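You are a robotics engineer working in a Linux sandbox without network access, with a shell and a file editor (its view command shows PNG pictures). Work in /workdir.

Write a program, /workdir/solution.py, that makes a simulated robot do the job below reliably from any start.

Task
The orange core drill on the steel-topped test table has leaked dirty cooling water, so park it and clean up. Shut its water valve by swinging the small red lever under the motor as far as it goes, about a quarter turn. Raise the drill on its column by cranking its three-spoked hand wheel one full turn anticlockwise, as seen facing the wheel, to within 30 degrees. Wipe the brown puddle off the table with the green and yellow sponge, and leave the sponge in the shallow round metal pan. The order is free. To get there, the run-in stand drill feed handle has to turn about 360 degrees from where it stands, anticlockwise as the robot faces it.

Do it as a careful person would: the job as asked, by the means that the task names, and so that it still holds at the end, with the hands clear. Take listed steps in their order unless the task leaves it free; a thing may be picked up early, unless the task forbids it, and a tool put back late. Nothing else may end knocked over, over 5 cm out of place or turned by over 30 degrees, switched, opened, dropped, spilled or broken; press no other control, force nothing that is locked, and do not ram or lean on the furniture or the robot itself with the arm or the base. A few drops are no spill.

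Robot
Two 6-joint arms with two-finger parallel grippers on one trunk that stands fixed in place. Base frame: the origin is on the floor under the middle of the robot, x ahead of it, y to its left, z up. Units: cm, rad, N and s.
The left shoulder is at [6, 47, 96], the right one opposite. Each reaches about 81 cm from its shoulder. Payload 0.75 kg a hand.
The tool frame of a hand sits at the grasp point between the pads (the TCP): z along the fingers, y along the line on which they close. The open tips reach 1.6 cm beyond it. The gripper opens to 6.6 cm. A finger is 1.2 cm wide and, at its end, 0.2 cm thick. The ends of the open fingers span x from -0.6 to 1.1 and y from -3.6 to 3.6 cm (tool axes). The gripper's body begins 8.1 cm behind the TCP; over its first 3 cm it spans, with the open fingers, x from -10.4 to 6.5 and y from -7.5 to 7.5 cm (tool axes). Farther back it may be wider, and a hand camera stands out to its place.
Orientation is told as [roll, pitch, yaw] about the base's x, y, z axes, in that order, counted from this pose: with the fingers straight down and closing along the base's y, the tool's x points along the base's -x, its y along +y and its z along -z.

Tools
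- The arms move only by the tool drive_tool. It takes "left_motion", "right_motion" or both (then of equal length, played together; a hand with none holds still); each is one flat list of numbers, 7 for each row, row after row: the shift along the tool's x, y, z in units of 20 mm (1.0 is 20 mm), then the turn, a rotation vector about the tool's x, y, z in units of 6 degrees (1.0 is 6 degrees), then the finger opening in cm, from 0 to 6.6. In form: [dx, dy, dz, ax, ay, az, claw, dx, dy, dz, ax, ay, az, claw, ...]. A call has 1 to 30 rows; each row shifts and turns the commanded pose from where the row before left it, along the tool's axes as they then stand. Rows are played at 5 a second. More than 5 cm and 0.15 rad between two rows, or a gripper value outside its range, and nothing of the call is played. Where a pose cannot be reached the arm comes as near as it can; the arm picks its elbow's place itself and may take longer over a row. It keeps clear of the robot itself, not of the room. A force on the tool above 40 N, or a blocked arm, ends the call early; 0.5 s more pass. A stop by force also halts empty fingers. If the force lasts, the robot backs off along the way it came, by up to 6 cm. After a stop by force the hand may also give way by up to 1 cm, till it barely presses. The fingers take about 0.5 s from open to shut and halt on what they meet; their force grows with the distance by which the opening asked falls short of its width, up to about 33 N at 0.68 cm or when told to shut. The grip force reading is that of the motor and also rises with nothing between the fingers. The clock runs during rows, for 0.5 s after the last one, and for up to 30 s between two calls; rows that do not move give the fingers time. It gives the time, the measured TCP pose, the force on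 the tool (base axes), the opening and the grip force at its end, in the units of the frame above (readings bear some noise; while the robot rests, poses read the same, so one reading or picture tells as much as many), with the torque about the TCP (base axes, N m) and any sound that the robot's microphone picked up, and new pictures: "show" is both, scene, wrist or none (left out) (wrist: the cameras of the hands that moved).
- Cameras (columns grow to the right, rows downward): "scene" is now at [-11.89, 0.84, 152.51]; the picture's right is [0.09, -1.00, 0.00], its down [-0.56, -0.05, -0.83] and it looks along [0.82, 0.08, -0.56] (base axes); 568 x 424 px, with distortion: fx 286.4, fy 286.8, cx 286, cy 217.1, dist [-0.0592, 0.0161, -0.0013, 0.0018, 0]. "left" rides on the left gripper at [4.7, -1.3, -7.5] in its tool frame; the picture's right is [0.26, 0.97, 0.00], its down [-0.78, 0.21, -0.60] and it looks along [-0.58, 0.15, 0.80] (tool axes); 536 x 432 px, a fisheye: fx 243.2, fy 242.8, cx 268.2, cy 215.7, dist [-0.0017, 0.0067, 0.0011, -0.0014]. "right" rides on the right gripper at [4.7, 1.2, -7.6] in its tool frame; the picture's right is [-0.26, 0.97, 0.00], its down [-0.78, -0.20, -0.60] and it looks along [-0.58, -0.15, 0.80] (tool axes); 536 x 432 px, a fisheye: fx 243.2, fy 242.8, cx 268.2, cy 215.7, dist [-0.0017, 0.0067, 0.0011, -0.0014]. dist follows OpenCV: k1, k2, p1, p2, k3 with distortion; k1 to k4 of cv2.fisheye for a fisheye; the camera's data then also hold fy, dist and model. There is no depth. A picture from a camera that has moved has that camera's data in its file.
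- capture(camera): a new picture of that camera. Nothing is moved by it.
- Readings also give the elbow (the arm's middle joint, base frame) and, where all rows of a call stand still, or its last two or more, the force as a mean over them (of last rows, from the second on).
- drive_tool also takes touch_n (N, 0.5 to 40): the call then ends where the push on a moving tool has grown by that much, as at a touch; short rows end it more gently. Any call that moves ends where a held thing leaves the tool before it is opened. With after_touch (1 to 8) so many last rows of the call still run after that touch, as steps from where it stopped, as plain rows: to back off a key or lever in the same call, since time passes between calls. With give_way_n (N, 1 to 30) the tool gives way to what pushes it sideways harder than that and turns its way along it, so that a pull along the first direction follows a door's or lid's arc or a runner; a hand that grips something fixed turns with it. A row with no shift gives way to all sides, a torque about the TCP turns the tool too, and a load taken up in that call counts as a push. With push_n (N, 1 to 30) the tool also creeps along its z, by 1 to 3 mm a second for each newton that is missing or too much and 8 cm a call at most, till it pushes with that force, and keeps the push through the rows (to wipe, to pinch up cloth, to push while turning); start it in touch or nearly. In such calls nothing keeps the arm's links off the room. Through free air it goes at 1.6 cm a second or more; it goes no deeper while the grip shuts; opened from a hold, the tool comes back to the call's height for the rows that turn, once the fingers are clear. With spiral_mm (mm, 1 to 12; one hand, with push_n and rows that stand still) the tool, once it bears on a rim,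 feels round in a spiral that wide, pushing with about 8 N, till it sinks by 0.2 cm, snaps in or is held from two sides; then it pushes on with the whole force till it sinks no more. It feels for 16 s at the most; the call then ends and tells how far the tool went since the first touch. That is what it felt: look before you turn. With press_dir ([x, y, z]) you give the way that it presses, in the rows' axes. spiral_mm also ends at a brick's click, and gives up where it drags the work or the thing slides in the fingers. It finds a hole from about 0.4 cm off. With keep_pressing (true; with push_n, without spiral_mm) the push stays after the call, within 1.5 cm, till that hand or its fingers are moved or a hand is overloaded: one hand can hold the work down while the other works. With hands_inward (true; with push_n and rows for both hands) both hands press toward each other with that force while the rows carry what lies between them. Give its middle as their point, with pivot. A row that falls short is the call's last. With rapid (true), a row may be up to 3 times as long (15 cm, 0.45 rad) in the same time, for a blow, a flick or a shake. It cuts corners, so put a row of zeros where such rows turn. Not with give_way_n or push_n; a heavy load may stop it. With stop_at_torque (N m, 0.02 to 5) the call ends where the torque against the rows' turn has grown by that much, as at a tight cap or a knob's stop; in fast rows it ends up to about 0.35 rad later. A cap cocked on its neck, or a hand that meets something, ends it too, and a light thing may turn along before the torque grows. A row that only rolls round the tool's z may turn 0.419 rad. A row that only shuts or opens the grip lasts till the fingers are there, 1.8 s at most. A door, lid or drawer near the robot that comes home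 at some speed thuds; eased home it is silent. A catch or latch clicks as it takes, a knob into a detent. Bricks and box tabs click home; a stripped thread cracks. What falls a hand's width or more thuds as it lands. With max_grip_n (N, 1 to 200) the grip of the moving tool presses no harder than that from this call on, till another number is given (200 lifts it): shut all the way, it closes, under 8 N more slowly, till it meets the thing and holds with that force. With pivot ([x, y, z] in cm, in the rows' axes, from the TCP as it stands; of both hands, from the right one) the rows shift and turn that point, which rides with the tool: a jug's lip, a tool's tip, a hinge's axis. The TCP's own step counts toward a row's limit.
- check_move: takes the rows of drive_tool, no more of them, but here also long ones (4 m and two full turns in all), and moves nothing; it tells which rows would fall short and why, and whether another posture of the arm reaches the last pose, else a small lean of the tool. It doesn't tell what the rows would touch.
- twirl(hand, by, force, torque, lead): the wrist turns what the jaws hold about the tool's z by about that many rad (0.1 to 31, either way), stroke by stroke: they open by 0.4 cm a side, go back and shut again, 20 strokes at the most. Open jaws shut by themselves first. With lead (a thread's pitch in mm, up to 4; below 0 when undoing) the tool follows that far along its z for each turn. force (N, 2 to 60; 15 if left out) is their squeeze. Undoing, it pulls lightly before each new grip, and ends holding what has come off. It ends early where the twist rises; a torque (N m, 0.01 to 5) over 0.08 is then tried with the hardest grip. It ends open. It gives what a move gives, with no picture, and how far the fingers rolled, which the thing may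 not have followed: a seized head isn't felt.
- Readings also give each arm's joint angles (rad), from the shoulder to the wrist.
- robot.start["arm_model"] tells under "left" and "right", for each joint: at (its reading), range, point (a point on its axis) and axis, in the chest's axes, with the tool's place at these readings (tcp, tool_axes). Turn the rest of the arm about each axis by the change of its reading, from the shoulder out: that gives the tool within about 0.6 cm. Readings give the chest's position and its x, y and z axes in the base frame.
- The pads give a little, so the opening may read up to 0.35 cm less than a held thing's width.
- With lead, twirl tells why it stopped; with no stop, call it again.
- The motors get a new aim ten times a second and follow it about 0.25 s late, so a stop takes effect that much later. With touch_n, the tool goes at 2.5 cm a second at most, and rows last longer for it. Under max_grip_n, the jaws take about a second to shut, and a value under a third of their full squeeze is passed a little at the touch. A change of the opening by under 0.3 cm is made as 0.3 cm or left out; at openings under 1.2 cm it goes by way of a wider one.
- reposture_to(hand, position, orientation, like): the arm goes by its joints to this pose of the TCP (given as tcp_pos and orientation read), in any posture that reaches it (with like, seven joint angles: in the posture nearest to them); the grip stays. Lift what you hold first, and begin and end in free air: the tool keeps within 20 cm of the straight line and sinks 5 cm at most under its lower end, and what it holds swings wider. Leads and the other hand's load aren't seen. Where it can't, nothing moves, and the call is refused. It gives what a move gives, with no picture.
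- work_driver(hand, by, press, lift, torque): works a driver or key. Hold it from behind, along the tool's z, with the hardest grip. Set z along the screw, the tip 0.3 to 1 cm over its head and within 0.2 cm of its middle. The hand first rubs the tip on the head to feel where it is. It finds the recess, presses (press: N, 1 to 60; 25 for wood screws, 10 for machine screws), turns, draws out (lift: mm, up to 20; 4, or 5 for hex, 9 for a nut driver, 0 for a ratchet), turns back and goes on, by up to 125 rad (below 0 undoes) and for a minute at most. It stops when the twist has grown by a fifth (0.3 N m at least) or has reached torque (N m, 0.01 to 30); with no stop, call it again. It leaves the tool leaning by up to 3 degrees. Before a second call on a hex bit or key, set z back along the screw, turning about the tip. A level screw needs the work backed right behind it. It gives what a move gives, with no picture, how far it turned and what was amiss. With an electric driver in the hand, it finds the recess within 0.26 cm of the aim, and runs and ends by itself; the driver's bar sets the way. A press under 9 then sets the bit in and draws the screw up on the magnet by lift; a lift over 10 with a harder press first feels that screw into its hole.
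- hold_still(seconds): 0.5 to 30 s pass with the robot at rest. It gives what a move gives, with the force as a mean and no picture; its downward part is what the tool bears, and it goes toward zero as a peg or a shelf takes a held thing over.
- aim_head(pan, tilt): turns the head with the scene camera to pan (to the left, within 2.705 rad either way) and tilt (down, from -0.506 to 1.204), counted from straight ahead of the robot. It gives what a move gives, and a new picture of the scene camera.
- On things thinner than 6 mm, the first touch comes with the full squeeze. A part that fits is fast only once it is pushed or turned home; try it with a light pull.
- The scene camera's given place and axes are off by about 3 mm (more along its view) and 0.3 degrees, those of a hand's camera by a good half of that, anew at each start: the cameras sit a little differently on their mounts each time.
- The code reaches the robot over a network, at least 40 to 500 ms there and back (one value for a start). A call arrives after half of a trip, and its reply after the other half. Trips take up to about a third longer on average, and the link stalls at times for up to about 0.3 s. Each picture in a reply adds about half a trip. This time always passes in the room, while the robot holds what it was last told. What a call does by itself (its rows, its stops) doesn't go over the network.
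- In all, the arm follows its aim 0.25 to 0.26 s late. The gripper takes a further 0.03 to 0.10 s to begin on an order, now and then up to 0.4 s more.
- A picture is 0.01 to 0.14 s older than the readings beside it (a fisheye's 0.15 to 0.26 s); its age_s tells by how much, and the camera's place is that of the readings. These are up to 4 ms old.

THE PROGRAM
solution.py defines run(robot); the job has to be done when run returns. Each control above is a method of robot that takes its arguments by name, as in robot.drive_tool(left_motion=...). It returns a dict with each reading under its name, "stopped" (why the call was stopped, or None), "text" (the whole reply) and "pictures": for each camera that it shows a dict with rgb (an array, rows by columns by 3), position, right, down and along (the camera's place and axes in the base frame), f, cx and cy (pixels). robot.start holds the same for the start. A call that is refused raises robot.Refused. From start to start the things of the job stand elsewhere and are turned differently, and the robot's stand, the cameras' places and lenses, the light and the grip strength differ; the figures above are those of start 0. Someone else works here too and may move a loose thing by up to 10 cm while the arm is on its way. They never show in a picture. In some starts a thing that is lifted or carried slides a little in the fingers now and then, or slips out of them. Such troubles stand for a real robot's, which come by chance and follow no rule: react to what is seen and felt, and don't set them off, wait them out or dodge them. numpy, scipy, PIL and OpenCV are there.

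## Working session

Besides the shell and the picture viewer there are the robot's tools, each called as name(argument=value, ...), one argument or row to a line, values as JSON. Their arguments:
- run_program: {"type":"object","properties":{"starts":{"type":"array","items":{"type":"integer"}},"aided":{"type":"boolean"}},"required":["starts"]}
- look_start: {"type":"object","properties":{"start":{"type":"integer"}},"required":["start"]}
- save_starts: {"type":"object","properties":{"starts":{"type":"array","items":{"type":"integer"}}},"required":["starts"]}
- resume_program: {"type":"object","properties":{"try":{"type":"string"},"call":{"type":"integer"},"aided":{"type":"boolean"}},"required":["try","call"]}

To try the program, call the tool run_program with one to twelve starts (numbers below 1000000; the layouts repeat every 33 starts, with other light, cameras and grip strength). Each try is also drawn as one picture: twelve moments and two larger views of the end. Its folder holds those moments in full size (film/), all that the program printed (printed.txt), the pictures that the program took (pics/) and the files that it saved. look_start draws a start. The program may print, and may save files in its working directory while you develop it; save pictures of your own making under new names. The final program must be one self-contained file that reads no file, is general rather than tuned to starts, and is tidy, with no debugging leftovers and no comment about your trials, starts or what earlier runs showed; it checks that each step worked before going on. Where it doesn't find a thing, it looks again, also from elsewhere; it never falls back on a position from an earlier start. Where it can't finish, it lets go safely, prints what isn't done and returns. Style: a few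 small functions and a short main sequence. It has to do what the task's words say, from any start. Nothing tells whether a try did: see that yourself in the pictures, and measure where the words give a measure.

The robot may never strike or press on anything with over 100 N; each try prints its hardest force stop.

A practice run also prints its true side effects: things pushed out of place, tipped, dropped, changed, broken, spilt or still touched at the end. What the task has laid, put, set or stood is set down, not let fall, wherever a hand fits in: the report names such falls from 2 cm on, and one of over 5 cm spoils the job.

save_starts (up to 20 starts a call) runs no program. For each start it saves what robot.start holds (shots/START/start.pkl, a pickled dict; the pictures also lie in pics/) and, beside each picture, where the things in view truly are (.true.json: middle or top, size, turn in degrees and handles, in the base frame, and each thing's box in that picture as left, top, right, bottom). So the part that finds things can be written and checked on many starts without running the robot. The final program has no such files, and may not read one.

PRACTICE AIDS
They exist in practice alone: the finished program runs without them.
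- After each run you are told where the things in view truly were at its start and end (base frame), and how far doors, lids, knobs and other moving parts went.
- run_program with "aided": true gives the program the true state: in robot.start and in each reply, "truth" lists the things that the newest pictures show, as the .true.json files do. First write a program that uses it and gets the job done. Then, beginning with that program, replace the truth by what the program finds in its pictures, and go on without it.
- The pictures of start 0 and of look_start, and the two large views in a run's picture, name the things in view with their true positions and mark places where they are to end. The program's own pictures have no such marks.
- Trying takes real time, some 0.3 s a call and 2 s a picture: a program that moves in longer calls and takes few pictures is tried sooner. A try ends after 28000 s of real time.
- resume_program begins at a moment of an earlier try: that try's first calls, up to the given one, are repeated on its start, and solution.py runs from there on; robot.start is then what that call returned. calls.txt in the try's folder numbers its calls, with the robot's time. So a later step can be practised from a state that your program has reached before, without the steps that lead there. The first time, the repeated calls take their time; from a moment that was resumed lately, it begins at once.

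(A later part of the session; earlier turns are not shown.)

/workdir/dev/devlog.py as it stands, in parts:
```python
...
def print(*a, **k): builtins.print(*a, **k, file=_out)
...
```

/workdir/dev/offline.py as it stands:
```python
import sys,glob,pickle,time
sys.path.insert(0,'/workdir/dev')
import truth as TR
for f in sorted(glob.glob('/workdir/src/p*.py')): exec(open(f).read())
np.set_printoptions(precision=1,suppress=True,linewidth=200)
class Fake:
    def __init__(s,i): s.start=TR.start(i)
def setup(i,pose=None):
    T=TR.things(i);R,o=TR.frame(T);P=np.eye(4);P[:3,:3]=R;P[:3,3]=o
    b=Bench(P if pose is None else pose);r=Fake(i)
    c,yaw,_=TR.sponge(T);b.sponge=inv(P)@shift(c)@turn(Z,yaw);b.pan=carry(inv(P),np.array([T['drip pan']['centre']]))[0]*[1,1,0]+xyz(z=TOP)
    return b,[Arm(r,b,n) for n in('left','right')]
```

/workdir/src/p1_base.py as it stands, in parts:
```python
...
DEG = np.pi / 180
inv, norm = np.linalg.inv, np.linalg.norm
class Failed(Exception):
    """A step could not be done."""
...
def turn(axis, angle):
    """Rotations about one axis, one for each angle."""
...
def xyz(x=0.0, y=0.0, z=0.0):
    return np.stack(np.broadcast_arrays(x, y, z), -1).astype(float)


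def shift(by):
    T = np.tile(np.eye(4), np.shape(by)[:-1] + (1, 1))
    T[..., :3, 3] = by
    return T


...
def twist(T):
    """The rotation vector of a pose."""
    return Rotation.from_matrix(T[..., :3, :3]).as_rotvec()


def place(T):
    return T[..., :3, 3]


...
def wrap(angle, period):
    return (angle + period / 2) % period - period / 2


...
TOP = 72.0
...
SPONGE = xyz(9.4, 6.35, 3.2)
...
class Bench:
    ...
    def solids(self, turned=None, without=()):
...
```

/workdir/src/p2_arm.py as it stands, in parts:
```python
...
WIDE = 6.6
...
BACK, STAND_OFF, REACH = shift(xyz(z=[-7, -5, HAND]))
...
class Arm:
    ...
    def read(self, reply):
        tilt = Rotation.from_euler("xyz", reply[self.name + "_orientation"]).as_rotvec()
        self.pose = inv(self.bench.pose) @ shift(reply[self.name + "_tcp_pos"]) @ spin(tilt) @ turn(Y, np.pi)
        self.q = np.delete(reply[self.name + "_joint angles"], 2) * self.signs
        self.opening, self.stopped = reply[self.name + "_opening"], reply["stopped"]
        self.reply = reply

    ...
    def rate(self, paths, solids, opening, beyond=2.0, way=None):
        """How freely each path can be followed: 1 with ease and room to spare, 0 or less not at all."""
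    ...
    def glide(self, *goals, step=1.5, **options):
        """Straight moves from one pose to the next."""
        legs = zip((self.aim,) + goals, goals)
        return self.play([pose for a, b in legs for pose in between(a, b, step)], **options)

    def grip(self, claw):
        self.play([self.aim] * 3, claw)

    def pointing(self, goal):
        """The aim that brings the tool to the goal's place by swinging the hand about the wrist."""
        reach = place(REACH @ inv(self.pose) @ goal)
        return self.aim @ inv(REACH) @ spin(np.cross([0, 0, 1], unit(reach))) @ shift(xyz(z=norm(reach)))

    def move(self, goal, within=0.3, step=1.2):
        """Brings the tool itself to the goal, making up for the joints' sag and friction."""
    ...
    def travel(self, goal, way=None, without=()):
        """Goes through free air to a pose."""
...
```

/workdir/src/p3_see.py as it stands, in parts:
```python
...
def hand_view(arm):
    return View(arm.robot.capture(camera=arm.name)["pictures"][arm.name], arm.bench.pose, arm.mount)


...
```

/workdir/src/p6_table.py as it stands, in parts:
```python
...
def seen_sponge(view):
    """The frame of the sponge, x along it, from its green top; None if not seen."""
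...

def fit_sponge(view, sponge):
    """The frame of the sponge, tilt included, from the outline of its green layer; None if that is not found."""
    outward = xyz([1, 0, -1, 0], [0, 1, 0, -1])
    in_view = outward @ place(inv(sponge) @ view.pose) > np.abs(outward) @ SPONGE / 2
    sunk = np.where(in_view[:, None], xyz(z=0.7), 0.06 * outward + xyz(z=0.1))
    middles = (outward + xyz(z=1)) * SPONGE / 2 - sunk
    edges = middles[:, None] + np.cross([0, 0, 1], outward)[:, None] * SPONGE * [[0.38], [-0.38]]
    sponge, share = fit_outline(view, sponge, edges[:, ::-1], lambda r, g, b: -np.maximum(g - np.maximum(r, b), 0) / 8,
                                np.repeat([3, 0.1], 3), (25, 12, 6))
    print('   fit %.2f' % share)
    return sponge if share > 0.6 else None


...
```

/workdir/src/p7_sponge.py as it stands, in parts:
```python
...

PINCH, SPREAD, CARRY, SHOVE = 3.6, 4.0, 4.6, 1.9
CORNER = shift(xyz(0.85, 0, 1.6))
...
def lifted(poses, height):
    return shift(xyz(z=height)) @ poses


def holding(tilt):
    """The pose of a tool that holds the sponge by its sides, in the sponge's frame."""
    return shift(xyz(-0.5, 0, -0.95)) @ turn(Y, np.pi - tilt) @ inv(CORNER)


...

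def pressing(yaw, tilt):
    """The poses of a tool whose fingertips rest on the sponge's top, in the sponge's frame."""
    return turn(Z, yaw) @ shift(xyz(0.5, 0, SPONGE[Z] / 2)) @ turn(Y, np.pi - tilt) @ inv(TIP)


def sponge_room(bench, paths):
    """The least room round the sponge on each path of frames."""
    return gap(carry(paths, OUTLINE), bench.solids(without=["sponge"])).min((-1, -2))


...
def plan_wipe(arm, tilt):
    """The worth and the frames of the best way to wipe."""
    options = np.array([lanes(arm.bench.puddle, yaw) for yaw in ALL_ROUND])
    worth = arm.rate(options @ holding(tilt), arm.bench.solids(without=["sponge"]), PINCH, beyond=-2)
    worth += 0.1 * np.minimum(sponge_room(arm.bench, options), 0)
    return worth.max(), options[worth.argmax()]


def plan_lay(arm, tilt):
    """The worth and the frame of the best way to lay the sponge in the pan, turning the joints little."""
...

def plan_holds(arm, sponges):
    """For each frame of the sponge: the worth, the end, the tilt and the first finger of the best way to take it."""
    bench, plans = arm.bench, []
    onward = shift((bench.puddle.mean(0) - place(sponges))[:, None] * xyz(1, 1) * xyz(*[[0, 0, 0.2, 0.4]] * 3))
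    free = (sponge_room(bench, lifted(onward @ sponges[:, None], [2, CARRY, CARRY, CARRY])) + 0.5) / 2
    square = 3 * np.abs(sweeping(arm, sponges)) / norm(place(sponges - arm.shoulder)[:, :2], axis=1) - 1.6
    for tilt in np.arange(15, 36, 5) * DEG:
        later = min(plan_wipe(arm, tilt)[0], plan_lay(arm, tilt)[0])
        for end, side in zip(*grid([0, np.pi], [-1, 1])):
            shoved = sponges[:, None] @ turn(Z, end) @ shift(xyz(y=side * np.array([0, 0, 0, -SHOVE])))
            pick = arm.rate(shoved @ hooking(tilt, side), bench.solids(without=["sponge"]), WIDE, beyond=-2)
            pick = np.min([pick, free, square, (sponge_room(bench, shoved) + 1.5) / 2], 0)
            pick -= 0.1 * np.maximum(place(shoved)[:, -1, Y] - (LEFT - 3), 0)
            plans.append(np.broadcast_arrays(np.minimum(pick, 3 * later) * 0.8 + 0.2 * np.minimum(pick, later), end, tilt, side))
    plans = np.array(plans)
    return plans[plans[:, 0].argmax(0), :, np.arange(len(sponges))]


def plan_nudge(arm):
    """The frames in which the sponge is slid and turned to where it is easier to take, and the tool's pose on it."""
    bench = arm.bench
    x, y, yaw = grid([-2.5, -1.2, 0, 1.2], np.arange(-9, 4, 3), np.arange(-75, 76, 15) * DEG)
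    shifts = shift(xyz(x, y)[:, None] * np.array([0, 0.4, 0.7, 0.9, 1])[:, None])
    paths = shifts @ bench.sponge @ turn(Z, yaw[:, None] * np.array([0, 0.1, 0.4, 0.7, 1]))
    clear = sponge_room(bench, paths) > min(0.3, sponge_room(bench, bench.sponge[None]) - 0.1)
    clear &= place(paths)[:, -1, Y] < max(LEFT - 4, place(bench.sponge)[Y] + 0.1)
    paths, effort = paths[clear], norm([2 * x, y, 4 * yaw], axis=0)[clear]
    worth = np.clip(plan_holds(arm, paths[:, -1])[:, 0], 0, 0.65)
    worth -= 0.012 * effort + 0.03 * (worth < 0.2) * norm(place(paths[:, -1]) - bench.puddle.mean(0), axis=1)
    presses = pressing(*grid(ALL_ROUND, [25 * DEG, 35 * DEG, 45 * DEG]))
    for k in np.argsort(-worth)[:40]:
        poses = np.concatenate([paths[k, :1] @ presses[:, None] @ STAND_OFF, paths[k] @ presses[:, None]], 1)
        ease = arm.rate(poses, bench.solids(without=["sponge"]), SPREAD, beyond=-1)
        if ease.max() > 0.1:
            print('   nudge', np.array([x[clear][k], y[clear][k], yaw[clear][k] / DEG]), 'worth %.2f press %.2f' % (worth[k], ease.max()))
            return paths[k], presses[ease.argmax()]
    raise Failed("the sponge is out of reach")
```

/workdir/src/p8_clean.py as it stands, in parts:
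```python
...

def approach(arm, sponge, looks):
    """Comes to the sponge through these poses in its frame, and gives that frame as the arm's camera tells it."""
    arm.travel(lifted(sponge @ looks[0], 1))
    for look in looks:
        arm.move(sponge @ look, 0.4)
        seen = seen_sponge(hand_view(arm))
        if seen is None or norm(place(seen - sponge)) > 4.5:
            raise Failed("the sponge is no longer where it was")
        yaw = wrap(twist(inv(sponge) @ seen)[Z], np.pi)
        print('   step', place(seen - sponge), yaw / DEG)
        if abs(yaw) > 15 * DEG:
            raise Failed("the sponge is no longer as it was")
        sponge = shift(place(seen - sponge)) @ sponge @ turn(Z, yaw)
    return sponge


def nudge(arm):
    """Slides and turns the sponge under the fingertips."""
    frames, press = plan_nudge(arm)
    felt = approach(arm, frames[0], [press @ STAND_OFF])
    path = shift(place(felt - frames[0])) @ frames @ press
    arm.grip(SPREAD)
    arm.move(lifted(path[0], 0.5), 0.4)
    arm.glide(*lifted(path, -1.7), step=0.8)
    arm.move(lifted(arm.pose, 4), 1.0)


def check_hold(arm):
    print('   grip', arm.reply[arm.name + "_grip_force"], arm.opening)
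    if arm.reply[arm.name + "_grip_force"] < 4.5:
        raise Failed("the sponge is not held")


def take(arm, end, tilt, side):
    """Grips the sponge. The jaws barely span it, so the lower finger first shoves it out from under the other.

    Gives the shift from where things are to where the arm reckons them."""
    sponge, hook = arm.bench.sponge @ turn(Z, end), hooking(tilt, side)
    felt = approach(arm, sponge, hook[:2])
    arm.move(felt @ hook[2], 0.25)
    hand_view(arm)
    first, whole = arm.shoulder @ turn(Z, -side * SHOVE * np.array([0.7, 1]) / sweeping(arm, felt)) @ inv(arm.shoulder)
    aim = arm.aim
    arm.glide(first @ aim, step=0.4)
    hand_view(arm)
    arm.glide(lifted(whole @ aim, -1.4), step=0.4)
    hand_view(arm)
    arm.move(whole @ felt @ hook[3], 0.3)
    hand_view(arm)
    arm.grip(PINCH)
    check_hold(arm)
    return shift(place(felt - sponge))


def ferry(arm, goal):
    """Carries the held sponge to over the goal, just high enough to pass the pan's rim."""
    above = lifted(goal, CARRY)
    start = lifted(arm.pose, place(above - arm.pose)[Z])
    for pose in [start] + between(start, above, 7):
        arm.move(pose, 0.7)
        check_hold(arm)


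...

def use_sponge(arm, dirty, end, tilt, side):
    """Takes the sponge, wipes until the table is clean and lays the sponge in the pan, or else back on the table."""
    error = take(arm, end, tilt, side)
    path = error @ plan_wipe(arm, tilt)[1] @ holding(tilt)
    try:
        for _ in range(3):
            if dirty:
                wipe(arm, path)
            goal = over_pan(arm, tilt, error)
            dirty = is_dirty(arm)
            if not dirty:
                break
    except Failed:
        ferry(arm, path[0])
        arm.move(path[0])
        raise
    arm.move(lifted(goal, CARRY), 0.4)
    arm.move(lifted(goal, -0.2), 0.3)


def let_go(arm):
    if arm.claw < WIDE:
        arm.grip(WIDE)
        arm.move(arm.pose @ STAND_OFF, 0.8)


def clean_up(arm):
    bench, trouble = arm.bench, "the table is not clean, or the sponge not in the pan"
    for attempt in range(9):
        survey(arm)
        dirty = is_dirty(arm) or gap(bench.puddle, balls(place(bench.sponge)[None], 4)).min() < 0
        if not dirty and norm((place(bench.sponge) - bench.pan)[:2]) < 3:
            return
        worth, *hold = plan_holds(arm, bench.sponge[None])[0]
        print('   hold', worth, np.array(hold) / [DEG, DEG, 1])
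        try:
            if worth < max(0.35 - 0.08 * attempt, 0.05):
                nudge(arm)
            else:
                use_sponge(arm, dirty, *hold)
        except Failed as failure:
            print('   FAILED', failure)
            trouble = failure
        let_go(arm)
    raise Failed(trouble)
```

View /workdir/pics/m.png

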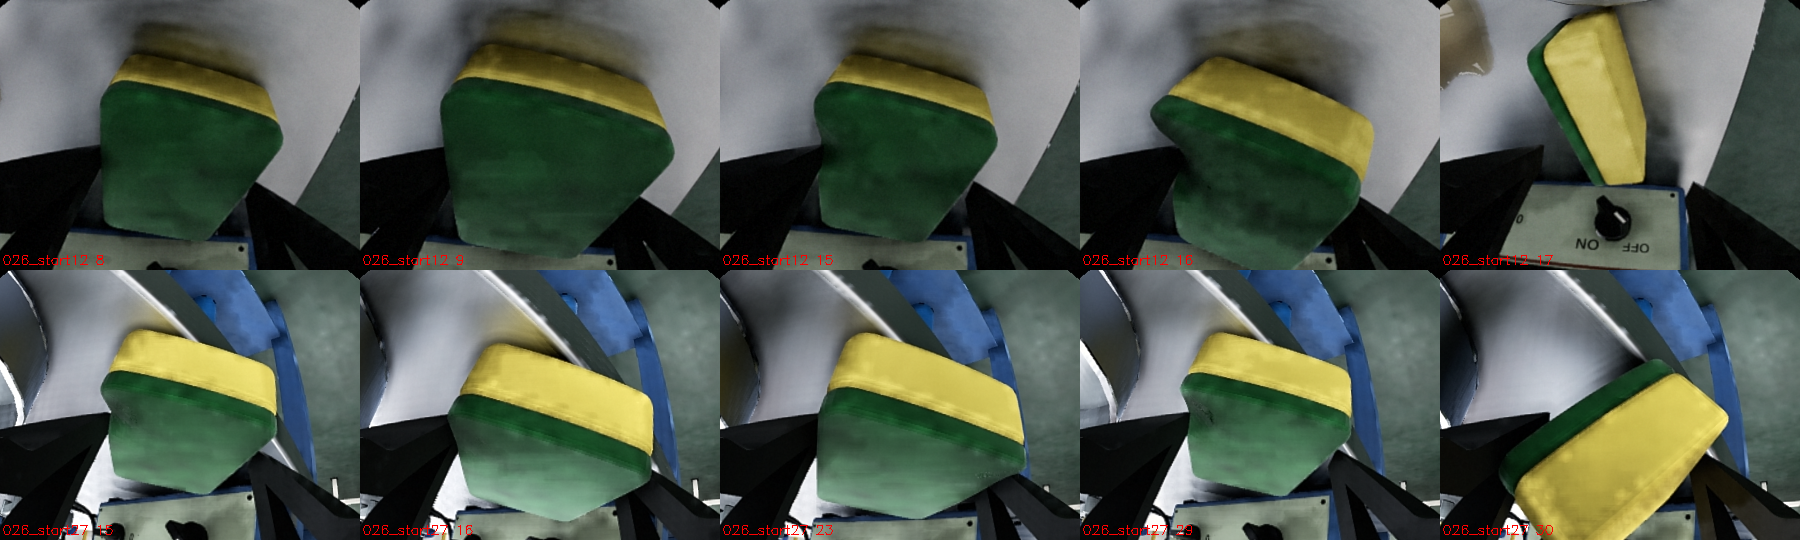

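```bash
cd /workdir; cp -r src src_hook; python3 - <<'E'
p='src/p7_sponge.py';s=open(p).read()
a=s.index('def holding(');b=s.index('def pressing(')
s=s[:a]+'''def holding(tilt, height=-DEPTH):
    """The poses, in the sponge's frame, of a tool on its way to hold it: the fingertips that high over its top."""
    back = shift(xyz(z=-np.add(height, DEPTH) / np.cos(tilt)))
    return shift(xyz(-0.3, 0, SPONGE[Z] / 2 - DEPTH)) @ turn(Y, np.pi - tilt) @ inv(CORNER) @ back


'''+s[b:]
s=s.replace("PINCH, SPREAD, CARRY, SHOVE = 3.6, 4.0, 4.6, 1.9","PINCH, SPREAD, CARRY, DEPTH = 3.6, 4.0, 4.6, 2.45")
a=s.index('def plan_holds(');b=s.index('def plan_nudge(')
s=s[:a]+'''def plan_holds(arm, sponges):
    """For each frame of the sponge: the worth, the end and the tilt of the best way to take it."""
    bench, plans = arm.bench, []
    onward = shift((bench.puddle.mean(0) - place(sponges))[:, None] * xyz(1, 1) * xyz(*[[0, 0, 0.2, 0.4]] * 3))
    free = (sponge_room(bench, lifted(onward @ sponges[:, None], [2, CARRY, CARRY, CARRY])) + 0.5) / 2
    for tilt in np.arange(15, 36, 5) * DEG:
        later = min(plan_wipe(arm, tilt)[0], plan_lay(arm, tilt)[0])
        for end in (0, np.pi):
            paths = sponges[:, None] @ turn(Z, end) @ holding(tilt, [6, 2, -DEPTH])
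            pick = np.minimum(arm.rate(paths, bench.solids(without=["sponge"]), WIDE, beyond=-2), free)
            worth = 0.8 * np.minimum(pick, 3 * later) + 0.2 * np.minimum(pick, later)
            plans.append(np.broadcast_arrays(worth, end, tilt))
    plans = np.array(plans)
    return plans[plans[:, 0].argmax(0), :, np.arange(len(sponges))]


'''+s[b:]
open(p,'w').write(s)

p='src/p6_table.py';s=open(p).read()
s=s.replace('''def fit_sponge(view, sponge):
    """The frame of the sponge, tilt included, from the outline of its green layer; None if that is not found."""''','''def fit_sponge(view, sponge):
    """The frame of the sponge, tilt included, from the outline of its green layer."""''')
s=s.replace('''    return sponge if share > 0.6 else None
''','''    if share < 0.6:
        raise Failed("the sponge does not lie as expected")
    return sponge
''')
open(p,'w').write(s)

p='src/p8_clean.py';s=open(p).read()
a=s.index('def approach(');b=s.index('def nudge(')
s=s[:a]+'''def approach(arm, sponge, look):
    """Comes to this pose in the sponge's frame, and gives that frame as the arm's camera tells it."""
    arm.travel(sponge @ look)
    view = hand_view(arm)
    seen = seen_sponge(view)
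    if seen is not None:
        moved, yaw = place(seen - sponge), wrap(twist(inv(sponge) @ seen)[Z], np.pi)
        print('   step', moved, yaw / DEG)
        if norm(moved) < 4 and abs(yaw) < 15 * DEG:
            return fit_sponge(view, shift(moved) @ sponge @ turn(Z, yaw))
    raise Failed("the sponge is no longer where it was")


'''+s[b:]
s=s.replace("felt = approach(arm, frames[0], [press @ STAND_OFF])","felt = approach(arm, frames[0], lifted(press @ STAND_OFF, 1))")
a=s.index('def take(');b=s.index('def ferry(')
s=s[:a]+'''def sink(arm, sponge, pose):
    """Steers the fingertips to their place at this pose in the sponge's frame, and gives that frame as seen then."""
    by = place((sponge @ pose - arm.pose) @ CORNER)
    arm.glide(arm.pointing(shift(by) @ arm.pose), step=0.5)
    seen = fit_sponge(hand_view(arm), sponge)
    print('   tips', place(inv(seen) @ arm.pose @ CORNER).round(2).tolist(), 'moved', place(inv(sponge) @ seen).round(2).tolist(), 'turned', twist(inv(sponge) @ seen) / DEG)
    return seen


def take(arm, end, tilt):
    """Grips the sponge. The jaws barely span it, and a finger that catches on its edge would roll it over.

    Gives the shift from where things are to where the arm reckons them."""
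    sponge = arm.bench.sponge @ turn(Z, end)
    felt = approach(arm, sponge, holding(tilt, 6))
    arm.move(felt @ holding(tilt, 3.5), 0.4)
    for step, height in enumerate([2, 1, 0.35, 0.35, 0.35]):
        felt = sink(arm, felt, holding(tilt, height))
        if step > 1 and abs(place(inv(felt) @ arm.pose @ CORNER)[Y]) < 0.06:
            break
    if norm(twist(inv(felt) @ sink(arm, felt, holding(tilt, -1.3)))) > 3 * DEG:
        raise Failed("a finger caught on the sponge's edge")
    arm.glide(arm.pointing(felt @ holding(tilt)), step=0.5)
    arm.grip(PINCH)
    check_hold(arm)
    return shift(place(felt - sponge))


'''+s[b:]
s=s.replace("def use_sponge(arm, dirty, end, tilt, side):","def use_sponge(arm, dirty, end, tilt):").replace("take(arm, end, tilt, side)","take(arm, end, tilt)")
s=s.replace("np.array(hold) / [DEG, DEG, 1]","np.array(hold) / DEG")
s=s.replace('''    if arm.claw < WIDE:
        arm.grip(WIDE)
        arm.move(arm.pose @ STAND_OFF, 0.8)
''','''    if arm.claw < WIDE:
        arm.grip(WIDE)
    if place(arm.pose)[Z] < TOP + 8:
        arm.move(arm.pose @ STAND_OFF, 0.8)
''')
open(p,'w').write(s)
E
cat dev/t15.py dev/e13.py
```

```text
exec(open('/workdir/dev/offline.py').read())
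np.set_printoptions(precision=2)
B=pickle.load(open('/workdir/dev/benches.pkl','rb'))
for i in map(int,sys.argv[1:]):
    b,arms=setup(i);arm=min(arms,key=lambda a:norm(place(a.shoulder)[:2]-[-15,50]))
    v=View(TR.start(i)['pictures']['scene'],*B[i]);b.puddle=seen_stains(v)[0]
    t=time.time()
    for n in range(4):
        d=place(b.sponge)-place(arm.shoulder)
        w,end,tilt,side=plan_holds(arm,b.sponge[None])[0]
        print(i,'D %.0f phi %.0f'%(norm(d[:2]),wrap(twist(b.sponge)[2]-np.arctan2(d[1],d[0]),np.pi)/DEG),place(b.sponge)[:2].round(0),'tilt %.0f s %d w %.2f'%(tilt/DEG,side,w),end=' ')
        if w>0.3:
            ww,fr=plan_wipe(arm,tilt);print('wipe %.2f yaw %.0f room %.1f lay %.2f'%(ww,twist(fr[0])[2]/DEG,sponge_room(b,fr),plan_lay(arm,tilt)[0]),'%.0fs'%(time.time()-t));break
        try: b.sponge=plan_nudge(arm)[0][-1]
        except Failed as e: print(e);break
def run(robot):
    bench=fit_bench(robot.start['pictures']['scene'])
    arms=[Arm(robot,bench,n) for n in('left','right')]
    arm=min(arms,key=lambda a:norm(place(a.shoulder)[:2]-[-15,50]))
    clean_up(arm)
```

```bash
cd /workdir; sed -i 's/w,end,tilt,side=/w,end,tilt=/; s/tilt %.0f s %d w %.2f.%(tilt\/DEG,side,w)/tilt %.0f w %.2f'"'"'%(tilt\/DEG,w)/' dev/t15.py; (python3 dev/t15.py $(seq 0 16) > /tmp/a.txt 2>&1 &  python3 dev/t15.py $(seq 17 32) > /tmp/b.txt 2>&1; wait); cat /tmp/a.txt /tmp/b.txt | cut -c1-130
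```

```text
0 D 63 phi 31 [-9. 50.] tilt 30 w 0.45 wipe 0.53 yaw -30 room 0.5 lay 0.83 0s
1 D 63 phi 54 [-8. 52.] tilt 35 w 0.19    nudge [ -1.2   0.  -45. ] worth 0.60 press 0.56
1 D 62 phi 9 [-10.  52.] tilt 30 w 0.65 wipe 0.56 yaw -30 room 0.5 lay 0.83 1s
2 D 69 phi -88 [-4. 53.] tilt 25 w -0.72    nudge [-2.5  3.  75. ] worth 0.38 press 0.10
2 D 65 phi -15 [-7. 56.] tilt 35 w 0.47 wipe 0.34 yaw -40 room 0.8 lay 0.71 1s
3 D 64 phi -73 [-7. 56.] tilt 15 w -0.72    nudge [-1.2  0.  60. ] worth 0.57 press 0.51
3 D 63 phi -13 [-8. 56.] tilt 30 w 0.62 wipe 0.55 yaw -30 room 0.6 lay 0.83 1s
4 D 69 phi -84 [-5. 45.] tilt 15 w -0.72    nudge [-2.5  3.  60. ] worth 0.28 press 0.18
4 D 66 phi -25 [-7. 48.] tilt 35 w 0.37 wipe 0.32 yaw -50 room 1.1 lay 0.71 1s
5 D 62 phi 52 [-9. 53.] tilt 35 w 0.32 wipe 0.33 yaw -60 room 1.3 lay 0.71 0s
6 D 61 phi 10 [-11.  52.] tilt 25 w 0.37 wipe 0.62 yaw -20 room -0.1 lay 0.83 0s
7 D 66 phi -60 [-5. 55.] tilt 15 w -0.72    nudge [-1.2  0.  45. ] worth 0.37 press 0.50
7 D 65 phi -15 [-6. 55.] tilt 30 w 0.42 wipe 0.37 yaw -40 room 0.3 lay 0.84 1s
8 D 63 phi -70 [-10.  49.] tilt 35 w -0.45    nudge [-1.2  0.  60. ] worth 0.58 press 0.48
8 D 62 phi -9 [-11.  49.] tilt 30 w 0.64 wipe 0.52 yaw -30 room 1.9 lay 0.73 1s
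9 D 69 phi -69 [-4. 54.] tilt 25 w -0.72    nudge [-2.5  3.  45. ] worth 0.13 press 0.12
9 D 66 phi -26 [-6. 57.] tilt 30 w 0.20    nudge [-1.2  0.   0. ] worth 0.21 press 0.55
9 D 65 phi -26 [-7. 57.] tilt 30 w 0.24    nudge [0. 0. 0.] worth 0.24 press 0.63
9 D 65 phi -26 [-7. 57.] tilt 30 w 0.24    nudge [0. 0. 0.] worth 0.24 press 0.63
10 D 64 phi -26 [-9. 55.] tilt 35 w 0.47 wipe 0.36 yaw -30 room 2.2 lay 0.72 0s
11 D 63 phi 13 [-7. 58.] tilt 30 w 0.57 wipe 0.55 yaw -30 room 1.6 lay 0.76 0s
12 D 59 phi 3 [-8. 52.] tilt 25 w 0.71 wipe 0.61 yaw -30 room 0.5 lay 0.79 0s
13 D 59 phi -40 [-8. 53.] tilt 35 w 0.70 wipe 0.54 yaw -70 room 0.9 lay 0.71 0s
14 D 64 phi -33 [-7. 54.] tilt 25 w 0.15    nudge [-2.5  0.  45. ] worth 0.58 press 0.48
14 D 62 phi 13 [-10.  54.] tilt 30 w 0.66 wipe 0.53 yaw -30 room 0.5 lay 0.83 1s
15 D 66 phi 88 [-5. 55.] tilt 15 w -0.72    nudge [-2.5  0.  75. ] worth 0.43 press 0.31
15 D 64 phi -16 [-7. 55.] tilt 30 w 0.52 wipe 0.55 yaw -30 room 0.8 lay 0.83 1s
16 D 64 phi 50 [-7. 54.] tilt 35 w 0.18    nudge [ -1.2   3.  -60. ] worth 0.58 press 0.47
16 D 62 phi -12 [-8. 57.] tilt 30 w 0.65 wipe 0.56 yaw -30 room 0.8 lay 0.83 1s
17 D 62 phi -87 [-10.  54.] tilt 15 w -0.72    nudge [ 0.  0. 75.] worth 0.59 press 0.56
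17 D 62 phi -12 [-10.  54.] tilt 30 w 0.65 wipe 0.55 yaw -30 room 0.5 lay 0.83 1s
18 D 61 phi -74 [-9. 56.] tilt 25 w 0.02    nudge [ 0.  0. 45.] worth 0.60 press 0.73
18 D 61 phi -29 [-9. 56.] tilt 35 w 0.64 wipe 0.45 yaw -60 room 1.3 lay 0.73 1s
19 D 63 phi 78 [-7. 54.] tilt 15 w -0.72    nudge [ -1.2   0.  -60. ] worth 0.59 press 0.51
19 D 62 phi 18 [-9. 54.] tilt 30 w 0.66 wipe 0.55 yaw -50 room 2.8 lay 0.81 1s
20 D 70 phi 15 [-6. 52.] tilt 35 w -0.32    nudge [ -2.5   3.  -15. ] worth 0.25 press 0.24
20 D 67 phi -2 [-9. 55.] tilt 35 w 0.32 wipe 0.22 yaw -30 room 0.5 lay 0.72 1s
21 D 66 phi -63 [-5. 56.] tilt 15 w -0.72    nudge [-2.5  0.  60. ] worth 0.49 press 0.41
21 D 64 phi -3 [-7. 56.] tilt 30 w 0.57 wipe 0.53 yaw -30 room 0.5 lay 0.77 1s
22 D 66 phi -68 [-5. 53.] tilt 15 w -0.72    nudge [-2.5  3.  60. ] worth 0.51 press 0.46
22 D 63 phi -10 [-8. 56.] tilt 30 w 0.60 wipe 0.53 yaw -30 room 0.4 lay 0.83 1s
23 D 61 phi -66 [-10.  51.] tilt 30 w 0.16    nudge [ 0.  0. 45.] worth 0.61 press 0.70
23 D 61 phi -21 [-10.  51.] tilt 30 w 0.65 wipe 0.52 yaw -50 room 1.1 lay 0.83 1s
24 D 66 phi 74 [-5. 53.] tilt 15 w -0.72    nudge [ -2.5   3.  -75. ] worth 0.53 press 0.35
24 D 63 phi -3 [-8. 56.] tilt 30 w 0.62 wipe 0.56 yaw -30 room 0.7 lay 0.79 1s
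25 D 65 phi -84 [-7. 50.] tilt 15 w -0.72    nudge [-2.5  0.  75. ] worth 0.53 press 0.39
25 D 63 phi -8 [-10.  50.] tilt 30 w 0.61 wipe 0.57 yaw -30 room 1.4 lay 0.74 1s
26 D 64 phi 34 [-6. 56.] tilt 35 w 0.38 wipe 0.33 yaw -60 room 1.3 lay 0.71 0s
27 D 61 phi -39 [-10.  57.] tilt 30 w 0.54 wipe 0.54 yaw -30 room 0.6 lay 0.83 0s
28 D 34 phi 69 [-9. 56.] tilt 35 w 0.50 wipe 0.69 yaw 80 room 0.2 lay 0.32 0s
29 D 62 phi -7 [-9. 51.] tilt 25 w 0.60 wipe 0.62 yaw -30 room 0.5 lay 0.71 0s
30 D 70 phi 24 [-7. 50.] tilt 35 w -0.30    nudge [ -2.5   3.  -30. ] worth 0.26 press 0.24
30 D 67 phi -8 [-9. 53.] tilt 35 w 0.34 wipe 0.25 yaw -30 room 1.8 lay 0.70 1s
31 D 62 phi 9 [-9. 56.] tilt 30 w 0.65 wipe 0.54 yaw -30 room 1.3 lay 0.78 0s
32 D 60 phi -77 [-7. 52.] tilt 35 w -0.44    nudge [-1.2  0.  45. ] worth 0.60 press 0.76
32 D 59 phi -31 [-8. 52.] tilt 35 w 0.74 wipe 0.53 yaw -70 room 0.9 lay 0.71 1s
```

```bash
cd /workdir; python3 dev/mk.py e13.py
```

```text
(no output)
```

run_program(
  starts=[6,9,13,20,28,5],
  aided=true,
)

```text
start 6: the program ran to its end; ended at 58 s after 42 calls; force stops 0; side effects: none; picture: runs/027_start6/film.png
truly, at the start (base frame, cm): run-in stand drill water valve middle [25.3, -71.3, 92.1], turned to 80.0 degrees (shut 0.0, open 80.0); run-in stand drill feed handle middle [26.2, -60.4, 108.5], turned to 0.1 degrees (shut 0.0, open 360.0); sponge middle [61.3, -22.1, 73.6]; drip pan middle [52.7, -13.1, 73.5], turned -135.0 degrees; run-in stand drill carriage lock middle [40.0, -59.0, 109.0], turned to 0.0 degrees (shut 0.0, open 180.0); run-in stand drill carriage middle [27.4, -71.6, 110.5], slid to -0.0 (shut 0.0, open 26.0); run-in stand drill plug middle [55.7, -50.1, 86.0], turned -135.0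 degrees; run-in stand drill cord middle [46.6, -67.5, 84.8]; run-in stand drill spindle middle [22.6, -76.4, 88.0], turned to 0.0 degrees (shut 0.0, open 360.0)
truly, at the end (base frame, cm): run-in stand drill water valve middle [25.3, -71.3, 92.1], turned to 80.0 degrees (shut 0.0, open 80.0); run-in stand drill feed handle middle [26.2, -60.4, 108.5], turned to 0.1 degrees (shut 0.0, open 360.0); sponge middle [52.6, -13.3, 73.9]; drip pan middle [52.7, -13.1, 73.5], turned -135.0 degrees; run-in stand drill carriage lock middle [40.0, -59.0, 109.0], turned to 0.0 degrees (shut 0.0, open 180.0); run-in stand drill carriage middle [27.4, -71.6, 110.5], slid to -0.0 (shut 0.0, open 26.0); run-in stand drill plug middle [55.7, -50.1, 86.0], turned -135.0 degrees; run-in stand drill cord middle [46.6, -67.5, 84.8]; run-in stand drill spindle middle [22.6, -76.4, 88.0], turned to 0.0 degrees (shut 0.0, open 360.0)
truly, parts that move: run-in stand drill water valve turns from 0 (shut) to 80 (open) degrees: 80 at the start, 80 to 80 on the way, 80 at the end; run-in stand drill feed handle turns from 0 (shut) to 360 (open) degrees: 0.1 at the start, 0.1 to 0.1 on the way, 0.1 at the end; run-in stand drill carriage lock turns from 0 (shut) to 180 (open) degrees: 0 at the start, 0 to 0 on the way, 0 at the end; run-in stand drill carriage slides from 0 (shut) to 260 (open) mm: -0 at the start, -0 to -0 on the way, -0 at the end; run-in stand drill spindle turns from 0 (shut) to 360 (open) degrees: 0 at the start, 0 to 0 on the way, 0 at the end; run-in stand power switch turns from 0 (shut) to 90 (open) degrees: 0 at the start, 0 to 0 on the way, 0 at the end; run-in stand volts dial turns from 0 (shut) to 180 (open) degrees: 0 at the start, 0 to 0 on the way, 0 at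 the end; run-in stand drill switch turns from -25 (shut) to 25 (open) degrees: -25 at the start, -25 to -25 on the way, -25 at the end

start 9: the program ran to its end; ended at 196 s after 119 calls; force stops 0; side effects: none; picture: runs/027_start9/film.png
truly, at the start (base frame, cm): run-in stand drill water valve middle [73.3, -37.5, 92.1], turned to 80.0 degrees (shut 0.0, open 80.0); run-in stand drill feed handle middle [66.2, -29.2, 108.5], turned to 0.1 degrees (shut 0.0, open 360.0); sponge middle [71.5, 24.6, 73.6]; drip pan middle [57.4, 23.4, 73.5], turned 178.0 degrees
truly, at the end (base frame, cm): run-in stand drill water valve middle [73.3, -37.5, 92.1], turned to 80.0 degrees (shut 0.0, open 80.0); run-in stand drill feed handle middle [66.2, -29.2, 108.5], turned to 0.1 degrees (shut 0.0, open 360.0); sponge middle [56.9, 25.9, 73.9]; drip pan middle [57.1, 25.5, 73.5], turned -175.0 degrees
truly, parts that move: run-in stand drill water valve turns from 0 (shut) to 80 (open) degrees: 80 at the start, 80 to 80 on the way, 80 at the end; run-in stand drill feed handle turns from 0 (shut) to 360 (open) degrees: 0.1 at the start, 0.1 to 0.1 on the way, 0.1 at the end; run-in stand power switch turns from 0 (shut) to 90 (open) degrees: 0 at the start, 0 to 0 on the way, 0 at the end; run-in stand volts dial turns from 0 (shut) to 180 (open) degrees: 0 at the start, 0 to 0 on the way, 0 at the end; run-in stand drill carriage lock turns from 0 (shut) to 180 (open) degrees: 0 at the start, 0 to 0 on the way, 0 at the end

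start 13: the program crashed; ended at 116 s after 75 calls; force stops 0; side effects: none; picture: runs/027_start13/film.png
truly, at the start (base frame, cm): run-in stand drill water valve middle [68.3, -32.5, 92.1], turned to 80.0 degrees (shut 0.0, open 80.0); run-in stand drill feed handle middle [61.2, -24.2, 108.5], turned to 0.1 degrees (shut 0.0, open 360.0); sponge middle [61.6, 28.7, 73.6]; drip pan middle [46.5, 28.0, 73.5], turned -90.0 degrees; run-in stand drill carriage middle [70.0, -31.3, 110.5], slid to -0.0 (shut 0.0, open 26.0)
truly, at the end (base frame, cm): run-in stand drill water valve middle [68.3, -32.5, 92.1], turned to 80.0 degrees (shut 0.0, open 80.0); run-in stand drill feed handle middle [61.2, -24.2, 108.5], turned to 0.1 degrees (shut 0.0, open 360.0); sponge middle [47.9, 30.8, 75.4]; drip pan middle [46.9, 28.6, 73.5], turned -92.0 degrees; run-in stand power switch middle [68.8, 27.9, 77.8], turned to 0.0 degrees (shut 0.0, open 90.0); run-in stand volts dial middle [68.8, 16.2, 77.8], turned to 0.0 degrees (shut 0.0, open 180.0); run-in stand drill plug middle [74.8, 4.0, 86.0], turned -90.0 degrees; run-in stand drill carriage middle [70.0, -31.3, 110.5], slid to -0.0 (shut 0.0, open 26.0)
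truly, parts that move: run-in stand drill water valve turns from 0 (shut) to 80 (open) degrees: 80 at the start, 80 to 80 on the way, 80 at the end; run-in stand drill feed handle turns from 0 (shut) to 360 (open) degrees: 0.1 at the start, 0.1 to 0.1 on the way, 0.1 at the end; run-in stand drill carriage slides from 0 (shut) to 260 (open) mm: -0 at the start, -0 to -0 on the way, -0 at the end; run-in stand power switch turns from 0 (shut) to 90 (open) degrees: 0 at the start, 0 to 0 on the way, 0 at the end; run-in stand volts dial turns from 0 (shut) to 180 (open) degrees: 0 at the start, 0 to 0 on the way, 0 at the end; run-in stand drill carriage lock turns from 0 (shut) to 180 (open) degrees: 0 at the start, 0 to 0 on the way, 0 at the end
Traceback (most recent call last):
  File "solution.py", line 1078, in run
    clean_up(arm)
    ~~~~~~~~^^^^^
  File "solution.py", line 1029, in clean_up
    raise Failed(trouble)
<run_path>.Failed: the sponge is no longer where it was

start 20: the program ran to its end; ended at 343 s after 199 calls; force stops 2, the hardest at 40 N; side effects: none; picture: runs/027_start20/film.png
truly, at the start (base frame, cm): run-in stand drill water valve middle [78.3, -32.5, 92.1], turned to 80.0 degrees (shut 0.0, open 80.0); run-in stand drill feed handle middle [71.2, -24.2, 108.5], turned to 0.1 degrees (shut 0.0, open 360.0); sponge middle [73.8, 27.7, 73.6]; drip pan middle [56.5, 28.0, 73.5], turned -90.0 degrees
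truly, at the end (base frame, cm): run-in stand drill water valve middle [78.3, -32.5, 92.1], turned to 80.0 degrees (shut 0.0, open 80.0); run-in stand drill feed handle middle [71.2, -24.2, 108.5], turned to 0.1 degrees (shut 0.0, open 360.0); sponge middle [56.1, 28.2, 73.9]; drip pan middle [56.5, 28.0, 73.5], turned -90.0 degrees
truly, parts that move: run-in stand drill water valve turns from 0 (shut) to 80 (open) degrees: 80 at the start, 80 to 80 on the way, 80 at the end; run-in stand drill feed handle turns from 0 (shut) to 360 (open) degrees: 0.1 at the start, 0.1 to 0.1 on the way, 0.1 at the end; run-in stand power switch turns from 0 (shut) to 90 (open) degrees: 0 at the start, 0 to 1.1 on the way, 0.7 at the end; run-in stand volts dial turns from 0 (shut) to 180 (open) degrees: 0 at the start, 0 to 0 on the way, 0 at the end; run-in stand drill carriage lock turns from 0 (shut) to 180 (open) degrees: 0 at the start, 0 to 0 on the way, 0 at the end

start 28: the program crashed; ended at 378 s after 185 calls; force stops 0; side effects: drip pan was pushed out of place; sponge is still touched; picture: runs/027_start28/film.png
truly, at the start (base frame, cm): run-in stand drill water valve middle [74.9, 35.9, 92.1], turned to 80.0 degrees (shut 0.0, open 80.0); run-in stand drill feed handle middle [63.9, 36.8, 108.5], turned to 0.1 degrees (shut 0.0, open 360.0); sponge middle [24.1, 76.2, 73.6]; drip pan middle [16.6, 63.3, 73.5], turned -45.0 degrees; run-in stand drill carriage lock middle [62.5, 50.6, 109.0], turned to 0.0 degrees (shut 0.0, open 180.0); run-in stand drill plug middle [53.6, 66.3, 86.0], turned -45.0 degrees; run-in stand drill switch middle [71.7, 41.8, 123.3], turned to -25.0 degrees (shut -25.0, open 25.0)
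truly, at the end (base frame, cm): run-in stand drill water valve middle [74.9, 35.9, 92.1], turned to 80.0 degrees (shut 0.0, open 80.0); run-in stand drill feed handle middle [63.9, 36.8, 108.5], turned to 0.1 degrees (shut 0.0, open 360.0); sponge middle [21.8, 77.5, 92.4]; drip pan middle [16.6, 69.7, 73.5], turned -80.0 degrees; run-in stand power switch middle [32.5, 78.9, 77.8], turned to 0.0 degrees (shut 0.0, open 90.0); run-in stand volts dial middle [40.7, 70.7, 77.8], turned to -0.0 degrees (shut 0.0, open 180.0); run-in stand drill plug middle [53.6, 66.3, 86.0], turned -45.0 degrees
truly, parts that move: run-in stand drill water valve turns from 0 (shut) to 80 (open) degrees: 80 at the start, 80 to 80 on the way, 80 at the end; run-in stand drill feed handle turns from 0 (shut) to 360 (open) degrees: 0.1 at the start, 0.1 to 0.1 on the way, 0.1 at the end; run-in stand drill carriage lock turns from 0 (shut) to 180 (open) degrees: 0 at the start, 0 to 0 on the way, 0 at the end; run-in stand drill switch turns from -25 (shut) to 25 (open) degrees: -25 at the start, -25 to -25 on the way, -25 at the end; run-in stand power switch turns from 0 (shut) to 90 (open) degrees: 0 at the start, 0 to 0 on the way, 0 at the end; run-in stand volts dial turns from 0 (shut) to 180 (open) degrees: 0 at the start, 0 to 0 on the way, -0 at the end
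Traceback (most recent call last):
  File "solution.py", line 1078, in run
    clean_up(arm)
    ~~~~~~~~^^^^^
  File "solution.py", line 1014, in clean_up
    survey(arm)
    ~~~~~~^^^^^
  File "solution.py", line 878, in survey
    raise Failed(f"the {'sponge' if sponge is None else 'pan'} was not found")
<run_path>.Failed: the sponge was not found

start 5: the program ran to its end; ended at 132 s after 72 calls; force stops 0; side effects: none; picture: runs/027_start5/film.png
truly, at the start (base frame, cm): run-in stand drill water valve middle [73.3, -32.5, 92.1], turned to 80.0 degrees (shut 0.0, open 80.0); run-in stand drill feed handle middle [66.2, -24.2, 108.5], turned to 0.1 degrees (shut 0.0, open 360.0); sponge middle [65.7, 28.7, 73.6]; drip pan middle [51.5, 28.0, 73.5], turned -90.0 degrees
truly, at the end (base frame, cm): run-in stand drill water valve middle [73.3, -32.5, 92.1], turned to 80.0 degrees (shut 0.0, open 80.0); run-in stand drill feed handle middle [66.2, -24.2, 108.5], turned to 0.1 degrees (shut 0.0, open 360.0); sponge middle [50.3, 28.9, 73.9]; drip pan middle [49.2, 28.5, 73.5], turned -89.0 degrees
truly, parts that move: run-in stand drill water valve turns from 0 (shut) to 80 (open) degrees: 80 at the start, 80 to 80 on the way, 80 at the end; run-in stand drill feed handle turns from 0 (shut) to 360 (open) degrees: 0.1 at the start, 0.1 to 0.1 on the way, 0.1 at the end; run-in stand power switch turns from 0 (shut) to 90 (open) degrees: 0 at the start, 0 to 0 on the way, 0 at the end; run-in stand volts dial turns from 0 (shut) to 180 (open) degrees: 0 at the start, 0 to 0 on the way, 0 at the end; run-in stand drill carriage lock turns from 0 (shut) to 180 (open) degrees: 0 at the start, 0 to 0 on the way, 0 at the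 end
```

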